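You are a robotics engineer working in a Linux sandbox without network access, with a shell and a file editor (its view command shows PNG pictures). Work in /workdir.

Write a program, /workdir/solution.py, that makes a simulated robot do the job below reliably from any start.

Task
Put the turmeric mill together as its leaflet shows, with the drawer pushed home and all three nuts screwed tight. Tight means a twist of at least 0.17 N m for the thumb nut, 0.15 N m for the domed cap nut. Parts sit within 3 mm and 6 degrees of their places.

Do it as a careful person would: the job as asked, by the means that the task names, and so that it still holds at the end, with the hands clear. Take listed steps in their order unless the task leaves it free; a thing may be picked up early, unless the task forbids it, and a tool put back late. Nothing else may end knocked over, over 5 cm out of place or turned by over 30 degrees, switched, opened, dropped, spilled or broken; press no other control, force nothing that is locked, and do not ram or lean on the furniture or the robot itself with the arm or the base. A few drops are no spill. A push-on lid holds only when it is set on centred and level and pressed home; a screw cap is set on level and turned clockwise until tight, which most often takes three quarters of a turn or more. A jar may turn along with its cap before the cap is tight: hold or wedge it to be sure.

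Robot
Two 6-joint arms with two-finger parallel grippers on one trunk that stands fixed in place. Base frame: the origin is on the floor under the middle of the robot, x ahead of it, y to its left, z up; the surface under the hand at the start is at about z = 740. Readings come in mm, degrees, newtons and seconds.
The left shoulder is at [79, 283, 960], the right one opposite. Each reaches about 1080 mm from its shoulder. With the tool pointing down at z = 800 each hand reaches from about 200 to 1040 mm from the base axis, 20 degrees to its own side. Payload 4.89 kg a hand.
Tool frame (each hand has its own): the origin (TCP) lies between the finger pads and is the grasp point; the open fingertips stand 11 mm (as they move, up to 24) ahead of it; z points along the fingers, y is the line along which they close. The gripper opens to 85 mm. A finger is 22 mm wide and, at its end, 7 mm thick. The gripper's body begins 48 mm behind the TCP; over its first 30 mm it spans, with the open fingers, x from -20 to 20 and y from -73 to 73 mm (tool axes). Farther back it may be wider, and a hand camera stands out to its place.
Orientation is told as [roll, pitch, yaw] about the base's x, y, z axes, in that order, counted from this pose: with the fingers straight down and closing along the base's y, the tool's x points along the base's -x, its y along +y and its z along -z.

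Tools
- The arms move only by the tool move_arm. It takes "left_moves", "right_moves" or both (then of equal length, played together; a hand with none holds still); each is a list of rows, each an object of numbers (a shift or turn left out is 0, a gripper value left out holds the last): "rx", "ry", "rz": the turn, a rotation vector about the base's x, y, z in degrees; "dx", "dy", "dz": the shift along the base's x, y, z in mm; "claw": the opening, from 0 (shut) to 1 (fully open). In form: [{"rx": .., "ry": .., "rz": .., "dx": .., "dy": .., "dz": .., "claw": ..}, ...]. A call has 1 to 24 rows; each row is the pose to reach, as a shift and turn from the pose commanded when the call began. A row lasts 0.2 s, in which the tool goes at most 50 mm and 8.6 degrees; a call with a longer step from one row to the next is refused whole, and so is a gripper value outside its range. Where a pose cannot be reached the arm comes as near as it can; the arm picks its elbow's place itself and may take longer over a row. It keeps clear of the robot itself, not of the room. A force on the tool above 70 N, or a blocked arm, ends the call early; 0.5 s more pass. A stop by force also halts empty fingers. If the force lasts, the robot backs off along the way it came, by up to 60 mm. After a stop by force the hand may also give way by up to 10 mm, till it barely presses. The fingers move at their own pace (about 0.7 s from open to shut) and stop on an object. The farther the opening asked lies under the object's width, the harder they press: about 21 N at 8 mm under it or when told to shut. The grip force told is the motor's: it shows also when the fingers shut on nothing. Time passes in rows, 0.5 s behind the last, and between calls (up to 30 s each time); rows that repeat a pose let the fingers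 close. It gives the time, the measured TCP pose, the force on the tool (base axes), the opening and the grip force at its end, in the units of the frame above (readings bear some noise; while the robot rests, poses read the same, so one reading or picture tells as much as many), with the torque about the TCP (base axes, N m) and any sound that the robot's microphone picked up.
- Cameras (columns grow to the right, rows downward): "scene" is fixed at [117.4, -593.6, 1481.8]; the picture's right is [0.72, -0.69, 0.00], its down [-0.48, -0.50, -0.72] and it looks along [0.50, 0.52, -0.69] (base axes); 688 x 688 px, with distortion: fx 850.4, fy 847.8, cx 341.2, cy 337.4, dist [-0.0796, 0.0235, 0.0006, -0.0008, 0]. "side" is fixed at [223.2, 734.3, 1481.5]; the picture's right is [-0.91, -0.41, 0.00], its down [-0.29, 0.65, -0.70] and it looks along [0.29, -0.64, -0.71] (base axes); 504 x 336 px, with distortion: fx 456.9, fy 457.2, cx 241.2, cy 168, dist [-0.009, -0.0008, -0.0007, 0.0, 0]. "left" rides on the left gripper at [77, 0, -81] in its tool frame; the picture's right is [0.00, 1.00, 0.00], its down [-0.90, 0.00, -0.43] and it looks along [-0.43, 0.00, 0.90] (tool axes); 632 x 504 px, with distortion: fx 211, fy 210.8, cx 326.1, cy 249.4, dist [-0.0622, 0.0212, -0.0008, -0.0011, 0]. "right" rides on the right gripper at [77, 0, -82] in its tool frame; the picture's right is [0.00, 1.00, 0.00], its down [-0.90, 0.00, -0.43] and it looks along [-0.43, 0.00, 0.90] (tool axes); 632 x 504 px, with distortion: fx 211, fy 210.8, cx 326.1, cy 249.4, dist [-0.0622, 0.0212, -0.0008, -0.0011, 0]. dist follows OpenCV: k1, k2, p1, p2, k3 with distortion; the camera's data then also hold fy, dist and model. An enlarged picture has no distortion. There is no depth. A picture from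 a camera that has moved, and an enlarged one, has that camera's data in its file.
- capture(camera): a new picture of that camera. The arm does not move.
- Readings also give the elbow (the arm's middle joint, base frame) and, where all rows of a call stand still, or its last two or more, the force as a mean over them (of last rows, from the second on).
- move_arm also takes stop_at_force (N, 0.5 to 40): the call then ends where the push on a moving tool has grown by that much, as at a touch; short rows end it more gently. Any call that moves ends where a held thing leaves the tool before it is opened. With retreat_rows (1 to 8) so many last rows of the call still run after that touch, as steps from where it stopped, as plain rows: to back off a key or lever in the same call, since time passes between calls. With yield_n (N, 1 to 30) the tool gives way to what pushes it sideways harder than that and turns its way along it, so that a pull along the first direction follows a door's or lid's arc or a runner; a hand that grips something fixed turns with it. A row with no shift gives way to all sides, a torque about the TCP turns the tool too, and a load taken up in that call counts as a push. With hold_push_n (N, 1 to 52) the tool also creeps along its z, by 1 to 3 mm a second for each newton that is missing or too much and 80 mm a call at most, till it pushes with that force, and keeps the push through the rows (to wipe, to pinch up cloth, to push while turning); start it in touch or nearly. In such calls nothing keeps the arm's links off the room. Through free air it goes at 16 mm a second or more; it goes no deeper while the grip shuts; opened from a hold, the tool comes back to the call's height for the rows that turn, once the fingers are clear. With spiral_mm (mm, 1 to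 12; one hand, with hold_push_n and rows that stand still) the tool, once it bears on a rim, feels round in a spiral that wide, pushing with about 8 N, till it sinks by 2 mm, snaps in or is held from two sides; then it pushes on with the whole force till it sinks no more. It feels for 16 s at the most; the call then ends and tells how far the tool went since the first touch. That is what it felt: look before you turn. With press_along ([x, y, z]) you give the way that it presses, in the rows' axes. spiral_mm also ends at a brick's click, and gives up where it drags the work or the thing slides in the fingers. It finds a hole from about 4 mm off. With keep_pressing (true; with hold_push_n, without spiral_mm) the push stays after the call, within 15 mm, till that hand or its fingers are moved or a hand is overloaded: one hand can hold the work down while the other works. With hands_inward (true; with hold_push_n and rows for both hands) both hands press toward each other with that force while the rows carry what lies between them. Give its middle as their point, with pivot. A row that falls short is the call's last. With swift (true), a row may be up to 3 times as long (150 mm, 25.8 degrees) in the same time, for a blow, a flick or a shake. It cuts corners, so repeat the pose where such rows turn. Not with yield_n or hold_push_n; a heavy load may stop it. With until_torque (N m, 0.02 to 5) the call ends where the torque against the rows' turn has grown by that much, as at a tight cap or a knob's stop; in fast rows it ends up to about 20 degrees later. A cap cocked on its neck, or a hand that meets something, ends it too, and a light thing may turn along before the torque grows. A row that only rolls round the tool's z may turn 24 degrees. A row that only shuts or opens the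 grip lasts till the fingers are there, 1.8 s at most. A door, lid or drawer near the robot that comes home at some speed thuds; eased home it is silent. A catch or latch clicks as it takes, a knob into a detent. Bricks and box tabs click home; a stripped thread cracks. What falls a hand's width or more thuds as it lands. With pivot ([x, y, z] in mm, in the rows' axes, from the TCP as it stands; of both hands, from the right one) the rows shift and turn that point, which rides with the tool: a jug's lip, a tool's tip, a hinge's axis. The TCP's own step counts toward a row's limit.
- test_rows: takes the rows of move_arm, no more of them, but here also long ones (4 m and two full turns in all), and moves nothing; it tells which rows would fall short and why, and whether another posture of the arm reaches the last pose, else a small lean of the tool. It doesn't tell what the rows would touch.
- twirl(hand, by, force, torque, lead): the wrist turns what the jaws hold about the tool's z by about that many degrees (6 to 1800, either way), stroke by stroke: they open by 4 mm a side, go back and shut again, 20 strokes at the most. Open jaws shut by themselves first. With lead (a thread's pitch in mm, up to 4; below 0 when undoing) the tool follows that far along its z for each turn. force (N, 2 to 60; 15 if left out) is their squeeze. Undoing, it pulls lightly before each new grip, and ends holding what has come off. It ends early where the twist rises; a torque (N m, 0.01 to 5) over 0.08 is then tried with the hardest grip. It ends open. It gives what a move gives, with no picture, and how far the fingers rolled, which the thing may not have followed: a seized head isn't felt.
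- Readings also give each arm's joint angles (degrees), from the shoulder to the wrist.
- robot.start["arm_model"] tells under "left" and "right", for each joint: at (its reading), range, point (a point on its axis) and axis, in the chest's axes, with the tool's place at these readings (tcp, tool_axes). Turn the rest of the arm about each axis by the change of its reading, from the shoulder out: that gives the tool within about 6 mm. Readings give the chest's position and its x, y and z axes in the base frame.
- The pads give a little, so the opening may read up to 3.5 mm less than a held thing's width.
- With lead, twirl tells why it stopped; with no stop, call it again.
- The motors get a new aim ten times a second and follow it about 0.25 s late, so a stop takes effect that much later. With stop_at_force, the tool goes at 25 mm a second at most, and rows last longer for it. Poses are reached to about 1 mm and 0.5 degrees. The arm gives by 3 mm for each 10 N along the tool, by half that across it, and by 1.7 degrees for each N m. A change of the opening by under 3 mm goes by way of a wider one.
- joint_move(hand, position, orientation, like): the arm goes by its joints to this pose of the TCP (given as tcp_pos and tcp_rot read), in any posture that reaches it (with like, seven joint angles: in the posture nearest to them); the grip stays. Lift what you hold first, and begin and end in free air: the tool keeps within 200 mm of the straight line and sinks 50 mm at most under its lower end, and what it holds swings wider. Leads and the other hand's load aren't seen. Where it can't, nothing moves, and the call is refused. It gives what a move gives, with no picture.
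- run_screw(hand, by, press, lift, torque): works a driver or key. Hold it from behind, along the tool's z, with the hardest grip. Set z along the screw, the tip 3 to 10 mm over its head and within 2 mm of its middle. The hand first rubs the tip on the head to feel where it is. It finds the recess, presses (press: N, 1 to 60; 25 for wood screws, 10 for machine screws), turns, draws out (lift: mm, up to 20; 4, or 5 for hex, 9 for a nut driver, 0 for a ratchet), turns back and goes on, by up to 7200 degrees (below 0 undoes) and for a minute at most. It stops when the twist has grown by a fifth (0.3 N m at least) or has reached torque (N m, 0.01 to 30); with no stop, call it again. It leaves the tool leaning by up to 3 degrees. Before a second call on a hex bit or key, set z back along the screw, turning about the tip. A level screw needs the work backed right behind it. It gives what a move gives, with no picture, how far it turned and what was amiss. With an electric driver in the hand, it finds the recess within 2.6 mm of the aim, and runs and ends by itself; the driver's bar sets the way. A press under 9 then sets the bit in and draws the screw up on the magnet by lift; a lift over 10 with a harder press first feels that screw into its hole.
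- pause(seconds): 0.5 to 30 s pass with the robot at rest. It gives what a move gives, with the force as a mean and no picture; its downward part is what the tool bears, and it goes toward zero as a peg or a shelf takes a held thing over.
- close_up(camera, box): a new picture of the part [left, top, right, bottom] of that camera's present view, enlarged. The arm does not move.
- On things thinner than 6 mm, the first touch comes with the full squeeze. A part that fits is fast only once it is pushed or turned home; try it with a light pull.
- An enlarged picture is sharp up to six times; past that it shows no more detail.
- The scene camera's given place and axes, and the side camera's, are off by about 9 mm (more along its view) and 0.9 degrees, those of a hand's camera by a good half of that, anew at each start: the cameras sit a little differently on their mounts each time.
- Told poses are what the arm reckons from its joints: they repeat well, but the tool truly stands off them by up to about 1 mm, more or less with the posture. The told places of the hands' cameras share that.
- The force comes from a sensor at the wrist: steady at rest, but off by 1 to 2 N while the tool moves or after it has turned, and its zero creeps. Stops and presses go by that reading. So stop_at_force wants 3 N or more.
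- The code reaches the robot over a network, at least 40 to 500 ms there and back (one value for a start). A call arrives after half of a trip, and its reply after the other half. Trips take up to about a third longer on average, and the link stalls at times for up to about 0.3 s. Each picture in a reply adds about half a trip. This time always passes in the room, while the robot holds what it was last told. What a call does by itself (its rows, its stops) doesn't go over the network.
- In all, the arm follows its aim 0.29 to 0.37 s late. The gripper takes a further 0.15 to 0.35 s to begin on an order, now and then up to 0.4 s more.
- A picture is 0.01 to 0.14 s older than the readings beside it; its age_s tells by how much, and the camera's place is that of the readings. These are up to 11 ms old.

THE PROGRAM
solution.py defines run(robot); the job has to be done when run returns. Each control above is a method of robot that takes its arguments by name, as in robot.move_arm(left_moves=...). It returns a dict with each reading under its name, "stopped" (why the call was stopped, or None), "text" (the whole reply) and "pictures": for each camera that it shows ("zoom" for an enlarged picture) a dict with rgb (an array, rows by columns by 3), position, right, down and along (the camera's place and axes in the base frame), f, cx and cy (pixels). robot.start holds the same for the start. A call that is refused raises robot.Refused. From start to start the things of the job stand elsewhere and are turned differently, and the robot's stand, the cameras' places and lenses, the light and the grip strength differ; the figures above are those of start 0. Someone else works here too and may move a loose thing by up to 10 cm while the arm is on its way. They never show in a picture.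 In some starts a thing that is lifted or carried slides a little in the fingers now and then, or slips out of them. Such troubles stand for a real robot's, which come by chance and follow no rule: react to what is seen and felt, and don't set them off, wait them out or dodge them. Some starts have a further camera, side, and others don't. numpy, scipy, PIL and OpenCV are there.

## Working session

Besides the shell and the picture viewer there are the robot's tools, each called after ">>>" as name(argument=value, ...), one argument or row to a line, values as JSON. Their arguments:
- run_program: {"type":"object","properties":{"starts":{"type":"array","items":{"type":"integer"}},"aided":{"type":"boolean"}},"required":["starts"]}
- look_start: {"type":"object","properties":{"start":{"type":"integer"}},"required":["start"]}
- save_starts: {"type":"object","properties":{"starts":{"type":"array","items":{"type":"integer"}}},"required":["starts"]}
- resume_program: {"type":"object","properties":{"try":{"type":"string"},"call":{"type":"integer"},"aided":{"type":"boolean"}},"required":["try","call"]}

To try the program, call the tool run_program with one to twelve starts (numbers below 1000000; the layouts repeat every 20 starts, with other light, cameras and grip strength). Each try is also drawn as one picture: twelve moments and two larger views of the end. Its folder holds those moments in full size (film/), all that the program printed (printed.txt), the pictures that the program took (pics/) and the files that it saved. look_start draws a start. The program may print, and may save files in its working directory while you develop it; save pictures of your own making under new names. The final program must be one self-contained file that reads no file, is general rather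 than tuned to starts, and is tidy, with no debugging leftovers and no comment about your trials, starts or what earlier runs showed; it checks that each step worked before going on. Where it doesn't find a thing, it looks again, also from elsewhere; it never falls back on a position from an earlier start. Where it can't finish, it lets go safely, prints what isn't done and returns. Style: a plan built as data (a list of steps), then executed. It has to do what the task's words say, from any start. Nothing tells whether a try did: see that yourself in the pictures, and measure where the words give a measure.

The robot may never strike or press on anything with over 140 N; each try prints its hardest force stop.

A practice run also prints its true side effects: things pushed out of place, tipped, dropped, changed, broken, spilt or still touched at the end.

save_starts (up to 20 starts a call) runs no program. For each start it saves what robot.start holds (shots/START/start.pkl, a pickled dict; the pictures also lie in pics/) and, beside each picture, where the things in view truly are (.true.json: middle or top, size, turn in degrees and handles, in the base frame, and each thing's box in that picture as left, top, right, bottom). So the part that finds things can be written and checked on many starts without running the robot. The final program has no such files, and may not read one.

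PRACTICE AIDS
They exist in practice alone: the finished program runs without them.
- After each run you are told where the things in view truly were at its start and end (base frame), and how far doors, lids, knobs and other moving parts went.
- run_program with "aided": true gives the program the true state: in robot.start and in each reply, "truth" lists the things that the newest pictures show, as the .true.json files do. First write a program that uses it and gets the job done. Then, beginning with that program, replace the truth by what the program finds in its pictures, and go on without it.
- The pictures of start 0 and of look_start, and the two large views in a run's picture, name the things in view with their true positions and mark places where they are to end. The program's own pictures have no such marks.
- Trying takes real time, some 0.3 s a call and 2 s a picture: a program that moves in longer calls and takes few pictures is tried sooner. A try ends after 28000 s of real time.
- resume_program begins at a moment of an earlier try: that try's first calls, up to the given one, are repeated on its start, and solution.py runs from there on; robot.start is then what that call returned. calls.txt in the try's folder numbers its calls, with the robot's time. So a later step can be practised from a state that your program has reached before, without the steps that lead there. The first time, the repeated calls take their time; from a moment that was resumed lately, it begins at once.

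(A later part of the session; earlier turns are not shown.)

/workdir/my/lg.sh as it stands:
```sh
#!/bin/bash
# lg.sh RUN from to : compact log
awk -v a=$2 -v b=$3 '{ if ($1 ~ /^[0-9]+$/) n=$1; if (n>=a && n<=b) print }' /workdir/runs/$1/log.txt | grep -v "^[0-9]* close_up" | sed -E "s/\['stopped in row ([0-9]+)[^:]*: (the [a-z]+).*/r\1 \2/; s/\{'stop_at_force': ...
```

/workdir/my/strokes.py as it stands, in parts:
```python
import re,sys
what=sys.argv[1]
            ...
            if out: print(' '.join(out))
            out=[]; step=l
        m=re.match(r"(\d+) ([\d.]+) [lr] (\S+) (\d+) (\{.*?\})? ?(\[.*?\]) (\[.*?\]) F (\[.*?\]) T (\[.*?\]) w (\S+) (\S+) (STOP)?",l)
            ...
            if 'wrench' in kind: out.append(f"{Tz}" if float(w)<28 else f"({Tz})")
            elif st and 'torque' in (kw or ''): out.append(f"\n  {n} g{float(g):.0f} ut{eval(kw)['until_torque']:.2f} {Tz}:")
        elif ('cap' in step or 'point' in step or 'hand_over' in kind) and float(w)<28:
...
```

```bash
cd /workdir/my; sed -i 's/^import re,sys/import re,sys,numpy as np/; s/^    out=\[\]; step=l//' strokes.py; sed -i "s/out.append(f\"{Tz}\" if float(w)<28 else f\"({Tz})\")/out.append(f\"{Tz}\" if float(w)<28 else f\"({Tz})\" if ('left' in l or True) and (kind.startswith('open') or l.split()[2]==hand) else '')/; s/elif st and 'torque' in (kw or ''): /elif st and 'torque' in (kw or ''): hand=l.split()[2]; /" strokes.py; python3 strokes.py w 017_start{1,3,4,10,11,13,17} | grep -v '^$' | tr -s ' ' | cut -c1-200; ./lg.sh 017_start1 255 262 210; ./lg.sh 017_start5 275 281 210
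```

```text
== 017_start1
 155 g20 ut0.09 -15: (1) (0) 9 3 -3 (-2) (-4) (-2) 
 167 g21 ut0.09 -27: (-4) (-4) 8 4 -1 (-4) (-4) (-4) 
 179 g21 ut0.09 -7: (0) (1) 8 11 14 19 16 22 21 14 (-5) (-5) (-3)
 257 g21 ut0.10 5: 
 264 g21 ut0.18 -1: (4) (4) 10 7 -6 (-1) (3) (1) 
 276 g21 ut0.18 -11: (0) (-1) 11 4 0 (-3) (-2) (-2) 
 287 g21 ut0.18 -9: (-1) (0) 9 3 2 -1 (-2) (0) (0) 
 299 g20 ut0.18 -4: (-2) (-2) 11 9 7 0 (0) (0) (-1) 
 312 g21 ut0.18 -6: (0) (1) 9 7 3 -3 (-1) (-3) (-2) 
 324 g21 ut0.18 2: (0) (0) 10 7 3 6 26 (1) (2) (2)
 465 g21 ut0.09 -7: 1 (1) 1 (1) 16 15 14 15 15 16 17 18 20 12 (-3) 2 (-4) 3 (-3)
== 017_start3
 182 g33 ut0.13 -19: (1) (2) 17 13 6 (1) (0) (1) 
 194 g32 ut0.13 -10: (-1) (0) 11 13 17 22 26 (1) (0) (0)
 269 g33 ut0.11 -2: (1) (0) 6 11 12 17 23 30 (-1) (-1) (-1)
 397 g32 ut0.12 -7: -6 (2) -9 (1) 14 12 16 18 19 22 24 25 25 41 (1) -4 (2) -7 (2)
== 017_start4
 179 g38 ut0.09 -8: (0) (0) 12 16 17 20 27 (-1) (-2) (-1)
 253 g38 ut0.09 0: (-1) (-2) 6 6 8 8 15 9 6 (0) (-1) (-1) 
 269 g38 ut0.09 -20: (0) (-1) 26 (-1) (-1) (0)
 408 g38 ut0.09 -15: -6 (2) -6 (1) 15 14 15 16 21 32 (-2) -5 (-1) -1 (-1)
== 017_start10
 171 g42 ut0.10 -3: (1) (2) 9 14 18 26 27 (-1) (0) (0)
 243 g42 ut0.10 -11: (1) (0) 14 21 25 31 (-1) (0) (-2)
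 360 g41 ut0.09 -9: -5 (0) -4 (0) 10 11 11 13 13 15 16 17 17 22 21 28 (-3) -1 (-3) 2 (-3)
== 017_start11
 160 g22 ut0.10 -7: (1) (1) 7 13 14 21 25 21 18 16 (-3) (-3) (-2) 
 238 g22 ut0.15 -23: (0) (1) 3 -3 16 23 21 17 13 (0) (0) (2)
 367 g22 ut0.21 2: 12 (0) 14 (0) 9 -3 (0) -2 (-1) -3 (0) 
 377 g22 ut0.21 -19: 11 (0) 8 (1) 22 22 21 14 (1) 10 (1) 13 (1)
== 017_start13
 174 g33 ut0.10 -2: (0) (0) 7 6 2 7 10 12 14 21 24 26 (1) (1) (1)
 252 g32 ut0.13 -5: (0) (1) 5 7 8 9 12 15 21 29 (0) (1) (0)
 386 g33 ut0.09 -6: -4 (0) 1 (1) 8 11 12 14 15 19 23 20 24 25 32 (1) 4 (1) 6 (1)
== 017_start17
 162 g29 ut0.10 0: (0) (1) 5 7 6 3 8 10 15 18 22 27 (-1) (-1) (-1)
 242 g28 ut0.09 -13: (-1) (0) 10 7 7 11 19 24 29 (0) (1) (0)
 372 g28 ut0.09 -16: 3 (1) 1 (-1) 9 16 17 19 13 0 (0) 2 (-1) 1 (0)
255 541.5 r roll<tighten<traced 5 ut0.09 [658.1,-176.3,850.2] [0.0,-0.2,85.9] F [3.1,-0.2,-0.3] T [-0.01,-0.09,0.03] w 23.2 20.6 
 T b nut -169 z822 t0 | b nut -18 z822 t0
256 543.7 r roll<go_back<tighten 5 [657.1,-176.2,850.1] [-0.3,-0.2,175.1] F [-0.3,0.1,0.4] T [0.02,-0.06,0.0] w 33.6 0.0 
 T b nut -169 z822 t0 | b nut -19 z822 t0
257 545.5 r roll<tighten<traced 5 {'until_torque': np.float64(0.09999999999999999)} [657.3,-176.8,850.5] [0.0,-0.1,148.8] F [-0.3,0.5,0.1] T [-0.15,0.02,0.05] w 22.8 20.8 STOP r4 the torque
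 T b nut -169 z822 t0 | b nut -31 z822 t0
258 547.5 r roll<go_back<tighten 3 [657.3,-176.8,850.5] [-0.2,-0.1,-179.7] F [0.3,-0.1,-0.5] T [0.02,0.05,0.03] w 33.2 0.0 
 T b nut -169 z822 t0 | b nut -26 z822 t0
259 548.6 r move<go_back<tighten 1 [657.5,-176.7,849.4] [-0.1,-0.1,-179.7] F [0.4,0.3,0.0] T [-0.04,0.08,0.02] w 33.2 0.1 
!!! 259 Could not screw the second thumb nut tight: the right arm fell short.
 ALL mill box [606.0,-118.0] z[740.0,834.0] y-94.0 t0; mill drawer [574.0,-115.0] z[752.0,795.0] y-94.0 t0; ring burr [606.0,-118.0] z[800.0,830.0] y-22.0 t0; burr shaft [605.0,-118.0] z[800.0,926.0] y-75.0 t0;
260 549.9 r open<recover 1 [657.5,-176.8,849.4] [-0.1,-0.1,-179.7] F [0.4,0.1,-0.4] T [-0.01,0.08,0.03] w 43.2 0.1 
261 551.5 r move<recover 4 [656.4,-176.6,979.8] [-0.1,-0.1,-179.7] F [0.4,0.0,-0.5] T [-0.02,0.09,-0.01] w 43.2 0.1 
262 553.4 r move<travel<reach_nut 5 [656.8,-176.2,900.2] [0.1,-0.2,175.2] F [-0.2,0.6,0.0] T [-0.13,-0.02,0.03] w 33.2 0.2 
275 650.1 l twist<wrench<tighten 0 {'seconds': 0.5} [450.0,470.2,1039.7] [0.0,0.2,0.1] F [-6.9,-5.1,1.8] T [0.72,-1.23,0.25] w 40.3 0.0 
275 650.1 r twist<wrench<tighten 0 {'seconds': 0.5} [702.1,53.6,850.1] [0.0,-0.2,170.6] F [0.2,-0.3,-0.1] T [0.07,0.05,-0.01] w 32.9 0.0 
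276 651.5 r roll<go_back<tighten 2 [702.0,53.6,850.1] [0.0,-0.2,-173.6] F [0.2,-0.2,0.4] T [0.05,0.05,0.01] w 32.9 0.1 
 T b nut 89 z822 t0 | b nut -154 z822 t0
277 653.3 r roll<tighten<traced 5 {'until_torque': np.float64(0.14)} [701.9,53.4,850.2] [-0.1,0.1,179.8] F [-1.1,1.1,-0.3] T [-0.17,-0.11,-0.01] w 23.3 23.2 STOP r3 the torque
 T b nut 105 z822 t0 | b nut -154 z822 t0
278 655.2 r roll<go_back<tighten 2 [701.9,53.4,850.2] [-0.1,0.1,-171.1] F [0.1,0.2,-0.1] T [-0.03,-0.01,-0.01] w 33.3 0.1 
 T b nut 111 z822 t0 | b nut -154 z822 t0
279 656.4 r move<go_back<tighten 1 [701.9,53.4,850.2] [-0.1,0.1,-171.1] F [0.2,0.1,0.1] T [0.0,0.02,-0.01] w 33.3 0.0 
!!! 279 Could not screw the second thumb nut tight: the right arm fell short.
 ALL mill box [643.0,107.0] z[740.0,834.0] y-87.0 t0; mill drawer [611.0,105.0] z[752.0,795.0] y-87.0 t0; ring burr [643.0,107.0] z[800.0,830.0] y-34.0 t0; burr shaft [642.0,107.0] z[800.0,926.0] y-57.0 t0; mil
280 658.0 r open<recover 1 [702.0,53.4,850.2] [0.0,-0.3,-171.1] F [-0.2,0.2,0.1] T [-0.03,-0.06,-0.02] w 43.3 0.1 
281 659.8 r move<recover 4 [701.9,53.8,979.7] [0.2,0.1,-171.1] F [-0.4,0.4,-0.1] T [-0.06,-0.07,-0.03] w 43.3 0.0 
```

```bash
cd /workdir; wc -l my/src/*.py; ls runs | tail -20
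```

```text
   91 my/src/10_head.py
  178 my/src/20_shapes.py
  321 my/src/30_vision.py
  250 my/src/40_arm.py
  335 my/src/50_bench.py
  392 my/src/60_job.py
   51 my/src/70_plan.py
 1618 total
015_start10
015_start15
016_start10
016_start13
016_start16
016_start2
016_start3
016_start6
017_start1
017_start10
017_start11
017_start12
017_start13
017_start17
017_start3
017_start4
017_start5
017_start7
017_start8
017_start9
```

```bash
cd /workdir/my/src; cat 10_head.py 20_shapes.py
```

```text
"""Puts the turmeric mill together with two arms, guided by the hands' cameras and wrist sensors.

Lengths are in mm, angles in degrees, and heights are counted from the table top.
"""
from dataclasses import dataclass, replace
from functools import cache, cached_property

import cv2
import numpy as np
from scipy.optimize import least_squares
from scipy.spatial import cKDTree
from scipy.spatial.transform import Rotation

TABLE = 740.0
UP = np.array([0.0, 0.0, 1.0])


class Trouble(Exception):
    """A step did not work, and may be tried again."""


class Dropped(Trouble):
    """A part has left the fingers."""


# ---------------------------------------------------------------- geometry

def heading(angle):
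    return np.array([np.cos(np.radians(angle)), np.sin(np.radians(angle)), 0.0])


def bearing(vector):
    return float(np.degrees(np.arctan2(vector[1], vector[0])))


def wrap(angle, period=360.0):
    return (angle + period / 2) % period - period / 2


def spin(angle):
    return np.column_stack([heading(angle), heading(angle + 90), UP])


def gap(a, b):
    """Distance as seen from above."""
    return float(np.hypot(a[0] - b[0], a[1] - b[1]))


def at_height(point, z):
    return np.array([point[0], point[1], z], float)


def line(a, b, step=3.0):
    """Samples of a straight edge, each a point and a direction."""
    a, b = np.array(a, float), np.array(b, float)
    length = np.linalg.norm(b - a)
    count = max(2, round(length / step))
    share = (np.arange(count) + 0.5) / count
    return np.hstack([a + np.outer(share, b - a), np.tile((b - a) / length, (count, 1))])


def arc(radius, z, x=0.0, y=0.0, start=0.0, end=360.0, step=3.0):
    """Samples of a level round edge, each a point and a direction."""
    count = max(round((end - start) / 22.5), round(radius * np.radians(end - start) / step))
    angles = start + (end - start) * (np.arange(count) + 0.5) / count
    return np.array([[*(heading(a) * radius + [x, y, z]), *heading(a + 90)] for a in angles])


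def frame(x0, x1, y0, y1, z, step=3.0):
    corners = [(x0, y0, z), (x1, y0, z), (x1, y1, z), (x0, y1, z)]
    return np.vstack([line(corners[i - 1], corners[i], step) for i in range(4)])


def slab(x0, x1, y0, y1, z, step=5.0):
    """Points that cover a level rectangle."""
    xs, ys = (np.linspace(a, b, int(np.ceil((b - a) / step)) + 1) for a, b in ((x0, x1), (y0, y1)))
    return np.array([(x, y, z) for x in xs for y in ys], float)


def disc(radius, z, x=0.0, y=0.0, inner=0.0, step=5.0):
    """Points that cover a level disc or ring."""
    radii = np.linspace(inner, radius, int(np.ceil((radius - inner) / step)) + 1)
    return np.vstack([arc(r, z, x, y, step=step)[:, :3] for r in radii])


def moved(samples, turn, shift):
    """Points, or edge samples, taken into another frame."""
    parts = [samples[:, :3] @ turn.T + shift]
    return np.hstack(parts + [samples[:, 3:] @ turn.T] if samples.shape[1] > 3 else parts)


# ---------------------------------------------------------------- the parts

@dataclass(frozen=True)
class Grip:
    """How the fingers take a part."""
    spot: tuple            # where the TCP goes, in the part's frame
    width: float
    opening: float
    turns: tuple = tuple(range(0, 360, 10))    # the hand's possible yaws, counted from the part's
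    pitch: float = 0.0


@dataclass(frozen=True, eq=False)
class Shape:
    """What a kind of part looks like, standing upright with its foot at the origin."""
    name: str
    edges: np.ndarray      # edges that show from any side above
    paint: str
    painted: np.ndarray    # points that have that paint
    blocks: tuple          # the tops of convex pieces that together enclose it
    grip: Grip = None
    drums: tuple = ()      # (x, radius, bottom, top) of round pieces, whose outline depends on the view
    period: float = 0.0    # the turn after which it looks the same; 0 if it is round
    match: float = 0.4     # the least score at which it counts as seen

    def outline(self, eye):
        """Edge samples as seen from this point."""
        found = [self.edges]
        for x, radius, bottom, top in self.drums:
            toward = bearing(eye - [x, 0, 0])
            half = np.degrees(np.arccos(min(0.9, radius / max(gap(eye, (x, 0)), 1.0))))
            found.append(arc(radius, top, x, 0, step=max(radius / 8, 0.7)))
            if bottom < 4:
                found.append(arc(radius, bottom, x, 0, toward - half, toward + half, 2.0))
            for side in (half, -half):
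                foot = heading(toward + side) * radius + [x, 0, 0]
                found.append(line(foot + bottom * UP, foot + top * UP, 5.0))
                found[-1][:, 3:] = heading(bearing(eye - foot))    # looks just like an upright edge from there
        return np.vstack(found)

    @cached_property
    def solid(self):
        return np.vstack(self.blocks)

    @cached_property
    def surround(self):
        """Points on the table a little way round it."""
        points = disc(self.radius + 18, 0)
        distance = cKDTree(self.solid[:, :2]).query(points[:, :2])[0]
        return points[(distance > 10) & (distance < 19)]

    @cached_property
    def radius(self):
        return float(np.hypot(self.solid[:, 0], self.solid[:, 1]).max())

    @cached_property
    def height(self):
        return float(self.solid[:, 2].max())


class BoxShape(Shape):
    def outline(self, eye):
        """The top plate's edges, and those under it that it doesn't hide."""
        low = np.vstack([frame(-half, half, -half, half, z, 10) for half, z in ((PLATE, 60.5), (75, 12), (75, 0))])
        for z in (62, BOX_TOP):
            crossing = low[:, :2] + (eye[:2] - low[:, :2]) * (z - low[:, 2:3]) / (eye[2] - low[:, 2:3])
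            low = low[np.abs(crossing).max(1) > PLATE + (z == BOX_TOP)]
        return np.vstack([self.edges, low])


BOX_TOP, PLATE = 77.1, 71.82
STUD = 79.2

BOX = BoxShape(
    'box', np.vstack([frame(-PLATE, PLATE, -PLATE, PLATE, BOX_TOP, 5), arc(24.56, BOX_TOP)]),
    'brown', disc(62, BOX_TOP, inner=32, step=10),
    (slab(-72, 72, -72, 72, BOX_TOP), frame(-75, 75, -75, 75, 12, 5)[:, :3], disc(3, 94, 56, 56), disc(3, 94, -56, -56)),
    period=90)
DRAWER = Shape(
    'drawer', np.vstack([frame(-27.9, 27.9, -31, 55.4, 34), frame(-24, 24, -31, 51.4, 34),
                         frame(-35.7, 35.7, -38.8, -31, 42.6)]),
    'brass', slab(-3, 3, -55, -49, 24, 3),
    (slab(-28, 28, -31, 55, 34), slab(-36, 36, -39, -31, 43), slab(-7, 7, -56, -39, 28)),
    Grip((0, -35, 36), 71.4, 81, (90, 270)), period=360, match=0.33)
RING = Shape(
    'ring burr', np.vstack([arc(22.6, 30.4), arc(19.3, 30.4)]),
    'grey', arc(21, 30.4)[:, :3], (disc(24, 30),), Grip((0, 0, 41.5), 47, 66))
SHAFT = Shape(
    'burr shaft', arc(14.2, 1.2, step=3),
    'dark', disc(12, 1.2, inner=6, step=3), (disc(15, 25), disc(6, 126)), Grip((0, 0, 97), 11.5, 40),
    drums=((0, 6, 26, 102.5), (0, 2.9, 113, 125)), match=0.33)
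HOPPER = Shape(
    'hopper', np.vstack([arc(40, 52), arc(36, 52, step=6)] + [
        samples for side, turn in ((1, 0), (-1, 180)) for samples in (
            arc(11.4, 4, side * STUD, 0, turn - 125, turn + 125, 2), arc(3.9, 4, side * STUD),
            line((side * 50, 8, 4), (side * 70, 8, 4)), line((side * 50, -8, 4), (side * 70, -8, 4)))]),
    'brass', np.vstack([arc(37, 52, step=10)[:, :3], slab(55, 73, -4, 4, 4), slab(-73, -55, -4, 4, 4)]),
    (disc(40, 52), slab(-90, 90, -11, 11, 4)),
    Grip((0, 0, 48.6), 79.3, 85, (*range(-50, 51, 10), *range(130, 231, 10)), -30), period=180)
THUMB_NUT = Shape(
    'thumb nut', np.vstack([arc(11.1, 16, step=2), arc(3.3, 16)]),
    'grey', disc(9, 16, inner=6, step=3), (disc(12, 16),), Grip((0, 0, 29), 23.3, 40), match=0.65)
LID = Shape(
    'lid', np.vstack([arc(41, 9), arc(13.7, 25.6), arc(6.5, 25.6)]),
    'brown', disc(36, 9, inner=20, step=8), (disc(41, 11), disc(14, 26)), Grip((0, 0, 38), 27.5, 45))
COLLAR = Shape(
    'collar', np.vstack([arc(20, 12.5), arc(6.6, 12.5)]),
    'black', disc(17, 12.5, inner=10, step=4), (disc(20, 13),), Grip((0, 0, 25.5), 39.5, 56),
    drums=((0, 20, 0, 12),), match=0.5)
CRANK = Shape(
    'crank', np.vstack([arc(12, 10, step=2), line((14, 7.3, 4), (60, 7.3, 4)),
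                        line((14, -7.3, 4), (60, -7.3, 4)), arc(12.2, 26, 76.5)]),
    'black', np.vstack([slab(14, 56, -3, 3, 4), arc(8.5, 10)[:, :3]]),
    (disc(12, 10), slab(0, 84, -7, 7, 5), disc(12, 37, 76)), Grip((24, 0, 26.3), 14, 32, (0, 180)),
    drums=((0, 12, 0, 10),), period=360, match=0.45)
CRANK_ARM = replace(CRANK, edges=CRANK.edges[CRANK.edges[:, 0] > 13], painted=slab(20, 56, -3, 3, 4), drums=())
CAP_NUT = Shape(
    'cap nut', arc(11.2, 14.5, step=3),
    'brass', disc(9, 14.5, step=3), (disc(12, 21),), Grip((0, 0, 28), 23.3, 40), drums=((0, 11.2, 1, 14.5),))

LOOSE_PARTS = (HOPPER, DRAWER, LID, CRANK, RING, COLLAR, SHAFT, CAP_NUT, THUMB_NUT, THUMB_NUT)


@dataclass(eq=False)
class Part:
    """One part, with the place of its foot as far as that is known."""
    shape: Shape
    place: np.ndarray = None
    yaw: float = 0.0
    score: float = 0.0     # how well it matched the picture
    clarity: float = 0.0   # the same, by its outline alone
    fitted: bool = False
    slides: int = 0        # how often it has seemed to slide in the fingers

    def world(self, samples):
        return moved(np.atleast_2d(np.asarray(samples, float)), spin(self.yaw), self.place)

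    def point(self, x, y, z):
        return self.world([x, y, z])[0]

    def local(self, points):
        return (points - self.place) @ spin(self.yaw)


# ---------------------------------------------------------------- the hand

TILT = np.radians(25.5)
CAMERA_AXES = np.array([[0, -np.cos(TILT), -np.sin(TILT)], [1, 0, 0], [0, -np.sin(TILT), np.cos(TILT)]])
CAMERA_PLACE = np.array([77.0, 0.0, -81.0])
FULL_OPEN = 85.0
PAD_EDGES = np.vstack([
    samples for y in (42.65, -42.65) for samples in (
        line((-5, y, 11.35), (5, y, 11.35), 0.8), line((-11, y, -13.65), (-11, y, 4.35), 1.5),
        line((9.77, y + np.sign(y), 9.35), (9.77, y + 5.5 * np.sign(y), 9.35), 0.6))])


def tip_reach(opening):
    """How far the fingertips stand ahead of the TCP."""
    return -32.3 + np.sqrt(57.15 ** 2 - (opening / 2 - 5.5) ** 2)


def gripper_blocks(opening):
    """Points on each finger and on the palm, in tool axes."""
    rings = [slab(-half, half, opening / 2, opening / 2 + thick, tip_reach(opening) - back, 7)
             for back, half, thick in ((0, 11, 7), (8, 11, 9), (17, 11, 14), (27, 13, 19), (37, 14, 26), (48, 16, 31))]
    span = max(48.0, opening / 2 + 31)
    palm = [slab(-20, 20, -span, span, z, 12) for z in (-48, -64)] + [arc(38, -68, step=12)[:, :3]]
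    return [np.vstack(rings), np.vstack(rings) * [1, -1, 1], np.vstack(palm)]


@cache
def hand_points(opening):
    """Points on the gripper, the camera and the wrist, in tool axes."""
    wrist = [arc(45, z, step=14)[:, :3] for z in (-80, -105, -135, -165, -195)]
    camera = [slab(50, 102, -26, 26, z, 13) for z in (-70, -95)]
    return np.vstack(gripper_blocks(opening) + wrist + camera)
```

```bash
cd /workdir/my/src; cat 30_vision.py
```

```text
# ---------------------------------------------------------------- seeing

TALLEST = 270.0


def ramp(value, zero, one):
    return np.clip((value - zero) / (one - zero), 0, 1)


def sample(image, pixels, smooth=cv2.INTER_LINEAR):
    pixels = pixels.astype(np.float32)
    return cv2.remap(image, pixels[..., 0], pixels[..., 1], smooth)


def robust(errors, scale):
    """Errors reshaped so that a least-squares fit pays little heed to the large ones."""
    return np.sign(errors) * scale * np.sqrt(np.log1p((errors / scale) ** 2))


class View:
    """A picture from a hand's camera, with the tool's pose when it was taken."""

    def __init__(self, picture, tcp, opening, mount):
        self.rgb = picture['rgb']
        self.focal, self.middle = picture['f'], np.array([picture['cx'], picture['cy']])
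        axes = np.column_stack([picture['right'], picture['down'], picture['along']])
        self.tool = Rotation.from_matrix(axes).as_matrix() @ CAMERA_AXES.T
        self.tcp, self.opening, self.mount = np.array(tcp, float), opening, mount

    def camera(self, mount=None):
        mount = self.mount if mount is None else mount
        turn = Rotation.from_rotvec(mount[3:6], degrees=True).as_matrix()
        return self.tcp + self.tool @ (CAMERA_PLACE + mount[:3]), self.tool @ CAMERA_AXES @ turn

    def project(self, points, mount=None):
        eye, axes = self.camera(mount)
        seen = (points[..., :3] - eye) @ axes
        return seen[..., :2] / np.maximum(seen[..., 2:], 5.0) * self.focal + self.middle

    def scale(self, point):
        """Pixels to a millimetre at this point."""
        eye, axes = self.camera()
        return self.focal / max((point[:3] - eye) @ axes[:, 2], 5.0)

    def ground(self):
        """The stretch of table in the picture, as its lowest and highest x and y."""
        eye, axes = self.camera()
        rows, columns = self.rgb.shape[:2]
        corners = np.array([(0, 0), (columns, 0), (0, rows), (columns, rows)])
        rays = np.column_stack([(corners - self.middle) / self.focal, np.ones(4)]) @ axes.T
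        spots = eye + rays * ((eye[2] - TABLE) / np.maximum(-rays[:, 2:], 0.6))
        return spots[:, :2].min(0), spots[:, :2].max(0)

    def cover(self, blocks, grow=0):
        """A mask of the pixels that these convex blocks take up."""
        mask = np.zeros(self.rgb.shape[:2], np.uint8)
        for block in blocks:
            pixels = np.clip(self.project(block), -1e4, 1e4).astype(np.int32)
            cv2.fillConvexPoly(mask, cv2.convexHull(pixels), 1)
        return cv2.dilate(mask, np.ones((2 * grow + 1,) * 2, np.uint8))

    def unhidden(self, parts=()):
        """1 where neither a finger nor one of these parts is in the way, else 0."""
        blocks = [moved(block, self.tool, self.tcp) for block in gripper_blocks(self.opening)]
        blocks += [part.world(np.vstack([block, block * [1, 1, 0]])) for part in parts for block in part.shape.blocks]
        mask = 1 - self.cover(blocks, 3).astype(np.float32)
        mask[:4] = mask[-4:] = mask[:, :4] = mask[:, -4:] = 0
        return mask

    @cached_property
    def tones(self):
        """Brightness and two colour differences, weighted so that shadows make weak edges."""
        red, green, blue = cv2.split(cv2.GaussianBlur(np.sqrt(self.rgb.astype(np.float32) / 255), (0, 0), 0.8))
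        return cv2.merge([(red + green + blue) * 0.58, (red - green) * 1.8, (green - blue) * 1.8])

    @cached_property
    def paints(self):
        """How much each pixel has of each paint, judged against the colour of the table's wood."""
        red, green, blue = cv2.split(np.log(cv2.GaussianBlur(self.rgb.astype(np.float32), (0, 0), 1.0) + 8))
        redness, warmth = red - green, green - blue
        wood = (warmth > 0.25) & (warmth < 0.75) & (redness > 0.03) & (redness < 0.8 * warmth)
        if wood.mean() < 0.01:
            wood[:] = True
        redness = redness - float(np.median(redness[wood]))
        warmth = warmth / max(float(np.median(warmth[wood])), 0.25)
        light = green - float(np.median(green[wood]))
        brown = ramp(redness + 0.35 * (1 - warmth), 0.07, 0.14) * ramp(warmth, 0.25, 0.4)
        return {
            'grey': ramp(warmth, 0.72, 0.52) * ramp(light, -0.75, -0.45),
            'black': ramp(warmth, 0.8, 0.6) * ramp(light, -0.25, -0.5),
            'dark': ramp(warmth, 1.15, 0.9) * ramp(light, -0.15, -0.4),
            'brass': ramp(warmth, 1.3, 1.7),
            'brown': brown,
            'wood': ramp(warmth, 0.58, 0.72) * ramp(warmth, 1.5, 1.3) * ramp(light, -0.9, -0.6) * (1 - brown),
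        }

    def edge_profiles(self, samples, reach, mount=None):
        """Each sample's pixel and normal, and the strength of an edge at each offset along that normal."""
        pixels = self.project(samples, mount)
        along = self.project(samples[:, :3] + 0.1 * samples[:, 3:], mount) - pixels
        along /= np.linalg.norm(along, axis=1, keepdims=True) + 1e-9
        normals = along[:, ::-1] * [-1, 1]
        offsets = np.arange(-np.ceil(reach) - 1, np.ceil(reach) + 1.1, 0.5)
        across = pixels[:, None] + normals[:, None] * offsets[:, None]
        tones = np.mean([sample(self.tones, across + along[:, None] * k, cv2.INTER_CUBIC) for k in range(-2, 3)], 0)
        return pixels, normals, offsets[1:-1], np.linalg.norm(tones[:, 2:] - tones[:, :-2], axis=2)

    def find_edges(self, samples, reach, mask, mount=None):
        """The clearest edge within reach of each sample: pixels, normals, and weights (0 where none shows)."""
        pixels, normals, offsets, strength = self.edge_profiles(samples, reach, mount)
        left, peak, right = strength[:, :-2], strength[:, 1:-1], strength[:, 2:]
        merit = peak * (peak >= left) * (peak >= right) * np.exp(-(offsets[1:-1] / reach) ** 2)
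        pick = np.arange(len(samples)), merit.argmax(1)
        bend = np.minimum(left[pick] - 2 * peak[pick] + right[pick], -1e-9)
        shift = offsets[1:-1][pick[1]] + 0.25 * (left[pick] - right[pick]) / bend * (merit[pick] > 0)
        weight = ramp(peak[pick], 0.008, 0.035) * (merit[pick] > 0) * sample(mask, pixels[None])[0]
        return pixels + normals * shift[:, None], normals, weight

    def edge_errors(self, samples, edges, mount=None):
        pixels, normals, weight = edges
        return ((self.project(samples, mount) - pixels) * normals).sum(1) * weight


def sweep(view, shape, edges, low, high, cell, yaws, mask, base):
    """How well the shape fits the picture at each cell between low and high: its best score and yaw there."""
    pad = int(shape.radius / cell) + 3
    columns, rows = ((high - low) / cell).astype(int) + 1
    xs, ys = low[0] + cell * np.arange(-pad, columns + pad), low[1] + cell * np.arange(-pad, rows + pad)
    blur = max(0.4 * cell * view.scale(at_height((low + high) / 2, base)), 0.3)
    layers = cv2.GaussianBlur(np.dstack([view.tones, view.paints[shape.paint]]), (0, 0), blur)
    stride = 3 if cell > 2 else 1
    edges, painted = edges[::stride], shape.painted[::stride]

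    @cache
    def level(z):
        pixels = view.project(np.dstack(np.broadcast_arrays(xs[None], ys[:, None], base + z)))
        flat, seen = sample(layers, pixels), cv2.erode(sample(mask, pixels), np.ones((3, 3), np.uint8))
        gx, gy = (cv2.Sobel(flat[..., :3], cv2.CV_32F, i, 1 - i) / 8 for i in (1, 0))
        straight, slanted = (gy * gy - gx * gx).sum(2), (-2 * gx * gy).sum(2)
        weight = seen / (np.hypot(straight, slanted) + 0.02 ** 2)
        return straight * weight, slanted * weight, flat[..., 3] * seen

    @cache
    def votes(z, direction):
        if direction is None:
            return level(z)[2] * (0.35 / len(painted))
        cosine, sine, _ = heading(2 * direction) * 0.65 / len(edges)
        return level(z)[0] * float(cosine) + level(z)[1] * float(sine)

    scores = np.zeros((len(yaws), rows, columns), np.float32)
    points = np.vstack([edges[:, :3], painted])
    directions = np.degrees(np.arctan2(edges[:, 4], edges[:, 3]))
    for total, yaw in zip(scores, yaws):
        spots = np.round((points @ spin(yaw).T)[:, :2] / cell).astype(int) + pad
        kinds = list(np.round((directions + yaw) / 15) * 15 % 180) + [None] * len(painted)
        for (column, row), z, kind in zip(spots, points[:, 2], kinds):
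            total += votes(z, kind)[row:row + rows, column:column + columns]
    return scores.max(0), np.asarray(yaws, float)[scores.argmax(0)]


def fit_pose(view, samples_at, guess, spread, mask, reaches=(1.5, 0.8)):
    """Adjusts the numbers in guess till the edge samples that they give lie on the picture's edges."""
    values = np.array(guess, float)
    scale = view.scale(samples_at(values).mean(0))
    for reach in reaches:
        reach = max(reach * scale, 1.5)
        edges = view.find_edges(samples_at(values), reach, mask)
        values = least_squares(lambda v: np.r_[robust(view.edge_errors(samples_at(v), edges), reach / 4),
                                               (v - guess) / spread], values, max_nfev=12).x
    return values


def support(view, samples, mask):
    """The share of the samples that lie on an edge, and the share that is in view."""
    slack = max(0.6 * view.scale(samples.mean(0)), 1.0)
    pixels, _, offsets, strength = view.edge_profiles(samples, 3 * slack)
    near = strength[:, np.abs(offsets) <= slack].max(1)
    seen = sample(mask, pixels[None])[0]
    clear = ramp(near, 0.01, 0.04) * ramp(near / (strength.max(1) + 1e-6), 0.3, 0.8)
    return float((clear * seen).sum() / max(seen.sum(), 1.0)), float(seen.mean())


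def paint_share(view, paint, points, mask):
    pixels = view.project(points)[None]
    seen = sample(mask, pixels)
    return float((sample(view.paints[paint], pixels) * seen).sum() / max(seen.sum(), 1.0))


def measure(view, guess, mask, slack=3.0):
    """The part as it stands in the picture, found within slack of the guess, with a score up to 1."""
    shape, z = guess.shape, guess.place[2]
    cell = max(0.6, slack / 12)
    turns = np.arange(-1.5 * slack, 1.51 * slack, 1.5 * cell) / shape.radius if shape.period else np.zeros(1)
    yaws = guess.yaw + np.degrees(turns)
    outline, low = shape.outline(guess.local(view.camera()[0])), guess.place[:2] - slack
    scores, best_yaws = sweep(view, shape, outline, low, low + 2 * slack, cell, yaws, mask, z)
    row, column = np.unravel_index(scores.argmax(), scores.shape)
    start = [*(low + cell * np.array([column, row])), best_yaws[row, column]]
    x, y, yaw = fit_pose(view, lambda v: moved(outline, spin(v[2]), [v[0], v[1], z]), start,
                         [3, 3, 3 if shape.period else 0.01], mask)
    part = Part(shape, np.array([x, y, z]), yaw)
    edges, seen = support(view, part.world(outline), mask)
    paint = paint_share(view, shape.paint, part.world(shape.painted), mask)
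    part.clarity = edges * ramp(seen, 0.2, 0.6)
    part.score = part.clarity * (0.2 + 0.8 * ramp(paint, 0.1, 0.7))
    return part


def peaks(view, shape, low, high, cell, mask, base, count):
    """Rough guesses at such a part between low and high, the likeliest first."""
    low, high = np.maximum(low, view.ground()[0]), np.minimum(high, view.ground()[1])
    if (high <= low).any():
        return
    yaws = np.arange(0, shape.period, 140 * cell / shape.radius) if shape.period else [0]
    scores, best_yaws = sweep(view, shape, shape.edges, low, high, cell, yaws, mask, base)
    for _ in range(count):
        row, column = np.unravel_index(scores.argmax(), scores.shape)
        if scores[row, column] > 0.2:
            place = at_height(low + cell * np.array([column, row]), base)
            yield Part(shape, place, best_yaws[row, column], float(scores[row, column]))
        cv2.circle(scores, (int(column), int(row)), int(15 / cell), 0, -1)


def find_part(views, shape, others, base, near=np.zeros(2), reach=2000.0):
    """The best match for such a part on the table, apart from the others, or None."""
    masks = [view.unhidden(others) for view in views]
    taken = cKDTree(np.vstack([part.world(part.shape.solid)[:, :2] for part in others] + [(1e4, 0)]))
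    guesses = [guess for view, mask in zip(views, masks) for guess in
               peaks(view, shape, near[:2] - reach, near[:2] + reach, 2.5 if shape.period else 1.3, mask, base, 4)]
    found, tried = [], []
    for guess in sorted(guesses, key=lambda guess: -guess.score):
        if len(tried) == 6 or any(gap(guess.place, old.place) < 4 and abs(wrap(guess.yaw - old.yaw)) < 9
                                  for old in tried):
            continue
        tried.append(guess)
        sights = []
        for view, mask in zip(views, masks):
            if sample(mask, view.project(guess.world(shape.edges))[None]).mean() > 0.6:
                part = measure(view, guess, mask, 4.0)
                around = paint_share(view, 'wood', part.world(shape.surround), mask)
                part.score *= 0.1 + 0.9 * ramp(around, 0.45, 0.8)
                sights.append(part)
        if sights:
            part = max(sights, key=lambda sight: sight.score)
            overlap = np.mean(taken.query(part.world(shape.solid)[:, :2])[0] < 3)
            part.score = (part.score + np.mean([sight.score for sight in sights])) / 2 * ramp(overlap, 0.6, 0.3)
            found.append(part)
    best = max(found, key=lambda part: part.score, default=None)
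    return best if best and best.score > shape.match else None


def find_box(view, near=np.zeros(2), reach=2000.0):
    """The box in a picture whose camera may sit a little off its told place, or None."""
    mask = view.unhidden()
    for guess in peaks(view, BOX, near[:2] - reach, near[:2] + reach, 4.0, mask, TABLE, 1):
        pose = fit_pose(view, lambda v: moved(BOX.edges, spin(v[3]), v[:3]), [*guess.place, guess.yaw],
                        [20, 20, 20, 10], mask, (8, 4, 2, 1))
        box = Part(BOX, pose[:3], pose[3])
        edges, seen = support(view, box.world(BOX.edges), mask)
        box.score = edges * seen * paint_share(view, 'brown', box.world(BOX.painted), mask)
        if box.score > 0.3:
            return box
    return None


def calibrate(box_views, boxes, finger_view):
    """The camera's mount and the box, fitted to the edges of the box and of the open fingers."""
    def box_edges(values):
        return moved(BOX.edges, spin(values[9]), values[6:9])

    def errors(values):
        pairs = [(view, box_edges(values), found) for view, found in zip(box_views, edges)]
        pairs += [(finger_view, pads, pad_edges)] if pad_edges else []
        misses = [robust(view.edge_errors(samples, found, values[:6]), softness) for view, samples, found in pairs]
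        return np.concatenate(misses + [values[:3] / 10, values[3:6] / 0.7, [(values[8] - TABLE) / 2]])

    pads = moved(PAD_EDGES, finger_view.tool, finger_view.tcp)
    yaws = [boxes[0].yaw + wrap(box.yaw - boxes[0].yaw, 90) for box in boxes]
    edges = [view.find_edges(moved(BOX.edges, spin(yaw), box.place), 3, view.unhidden())
             for view, box, yaw in zip(box_views, boxes, yaws)]
    pad_edges, softness = None, 5.0
    values = least_squares(errors, np.r_[np.zeros(6), boxes[0].place[:2], TABLE, yaws[0]]).x
    for reach in (14, 7, 3, 2):
        edges = [view.find_edges(box_edges(values), 3, view.unhidden(), values[:6]) for view in box_views]
        pad_edges = finger_view.find_edges(pads, reach, np.ones(finger_view.rgb.shape[:2], np.float32), values[:6])
        softness = max(reach / 8, 0.4)
        values = least_squares(errors, values).x
    return values[:6], Part(BOX, values[6:9], values[9])


def opening_contrast(view, box):
    """How much less red the box's front wall is in the middle than at its ends; it is so where the drawer goes in."""
    def redness(x0, x1):
        wall = np.vstack([line((x0, -62, z), (x1, -62, z), 2) for z in (20, 25, 30, 35)])
        red, green, _ = np.median(sample(view.rgb, view.project(box.world(wall))[None])[0], 0) + 8.0
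        return np.log(red / green)

    return float(min(redness(-56, -38), redness(38, 56)) - redness(-22, 22))


def map_clutter(views, parts):
    """Points on top of whatever is neither bare table nor a part, taken to be higher the wider it is."""
    cell = 5.0
    grid = np.dstack(np.broadcast_arrays(np.arange(150, 1150, cell)[None], np.arange(-800, 800, cell)[:, None], TABLE))
    framed, shown, wood = np.zeros((3, *grid.shape[:2]))
    for view in views:
        pixels = view.project(grid)
        clear = sample(view.unhidden(parts), pixels) > 0.99
        framed += sample(view.unhidden(), pixels) > 0.99
        shown += clear
        wood += clear * sample(view.paints['wood'], pixels)
    clutter = ((framed == 0) | (wood < 0.5 * shown)).astype(np.uint8)
    for operation, size in ((cv2.MORPH_OPEN, 2), (cv2.MORPH_CLOSE, 9), (cv2.MORPH_OPEN, 5)):
        clutter = cv2.morphologyEx(clutter, operation, np.ones((size, size), np.uint8))
    count, regions, sizes, _ = cv2.connectedComponentsWithStats(1 - clutter)
    if count > 1:
        clutter = (regions != 1 + sizes[1:, cv2.CC_STAT_AREA].argmax()).astype(np.uint8)
    grid[..., 2] += np.minimum(20 + 2.6 * cell * cv2.distanceTransform(clutter, cv2.DIST_L2, 5), TALLEST)
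    return grid[::2, ::2][clutter[::2, ::2] > 0]
```

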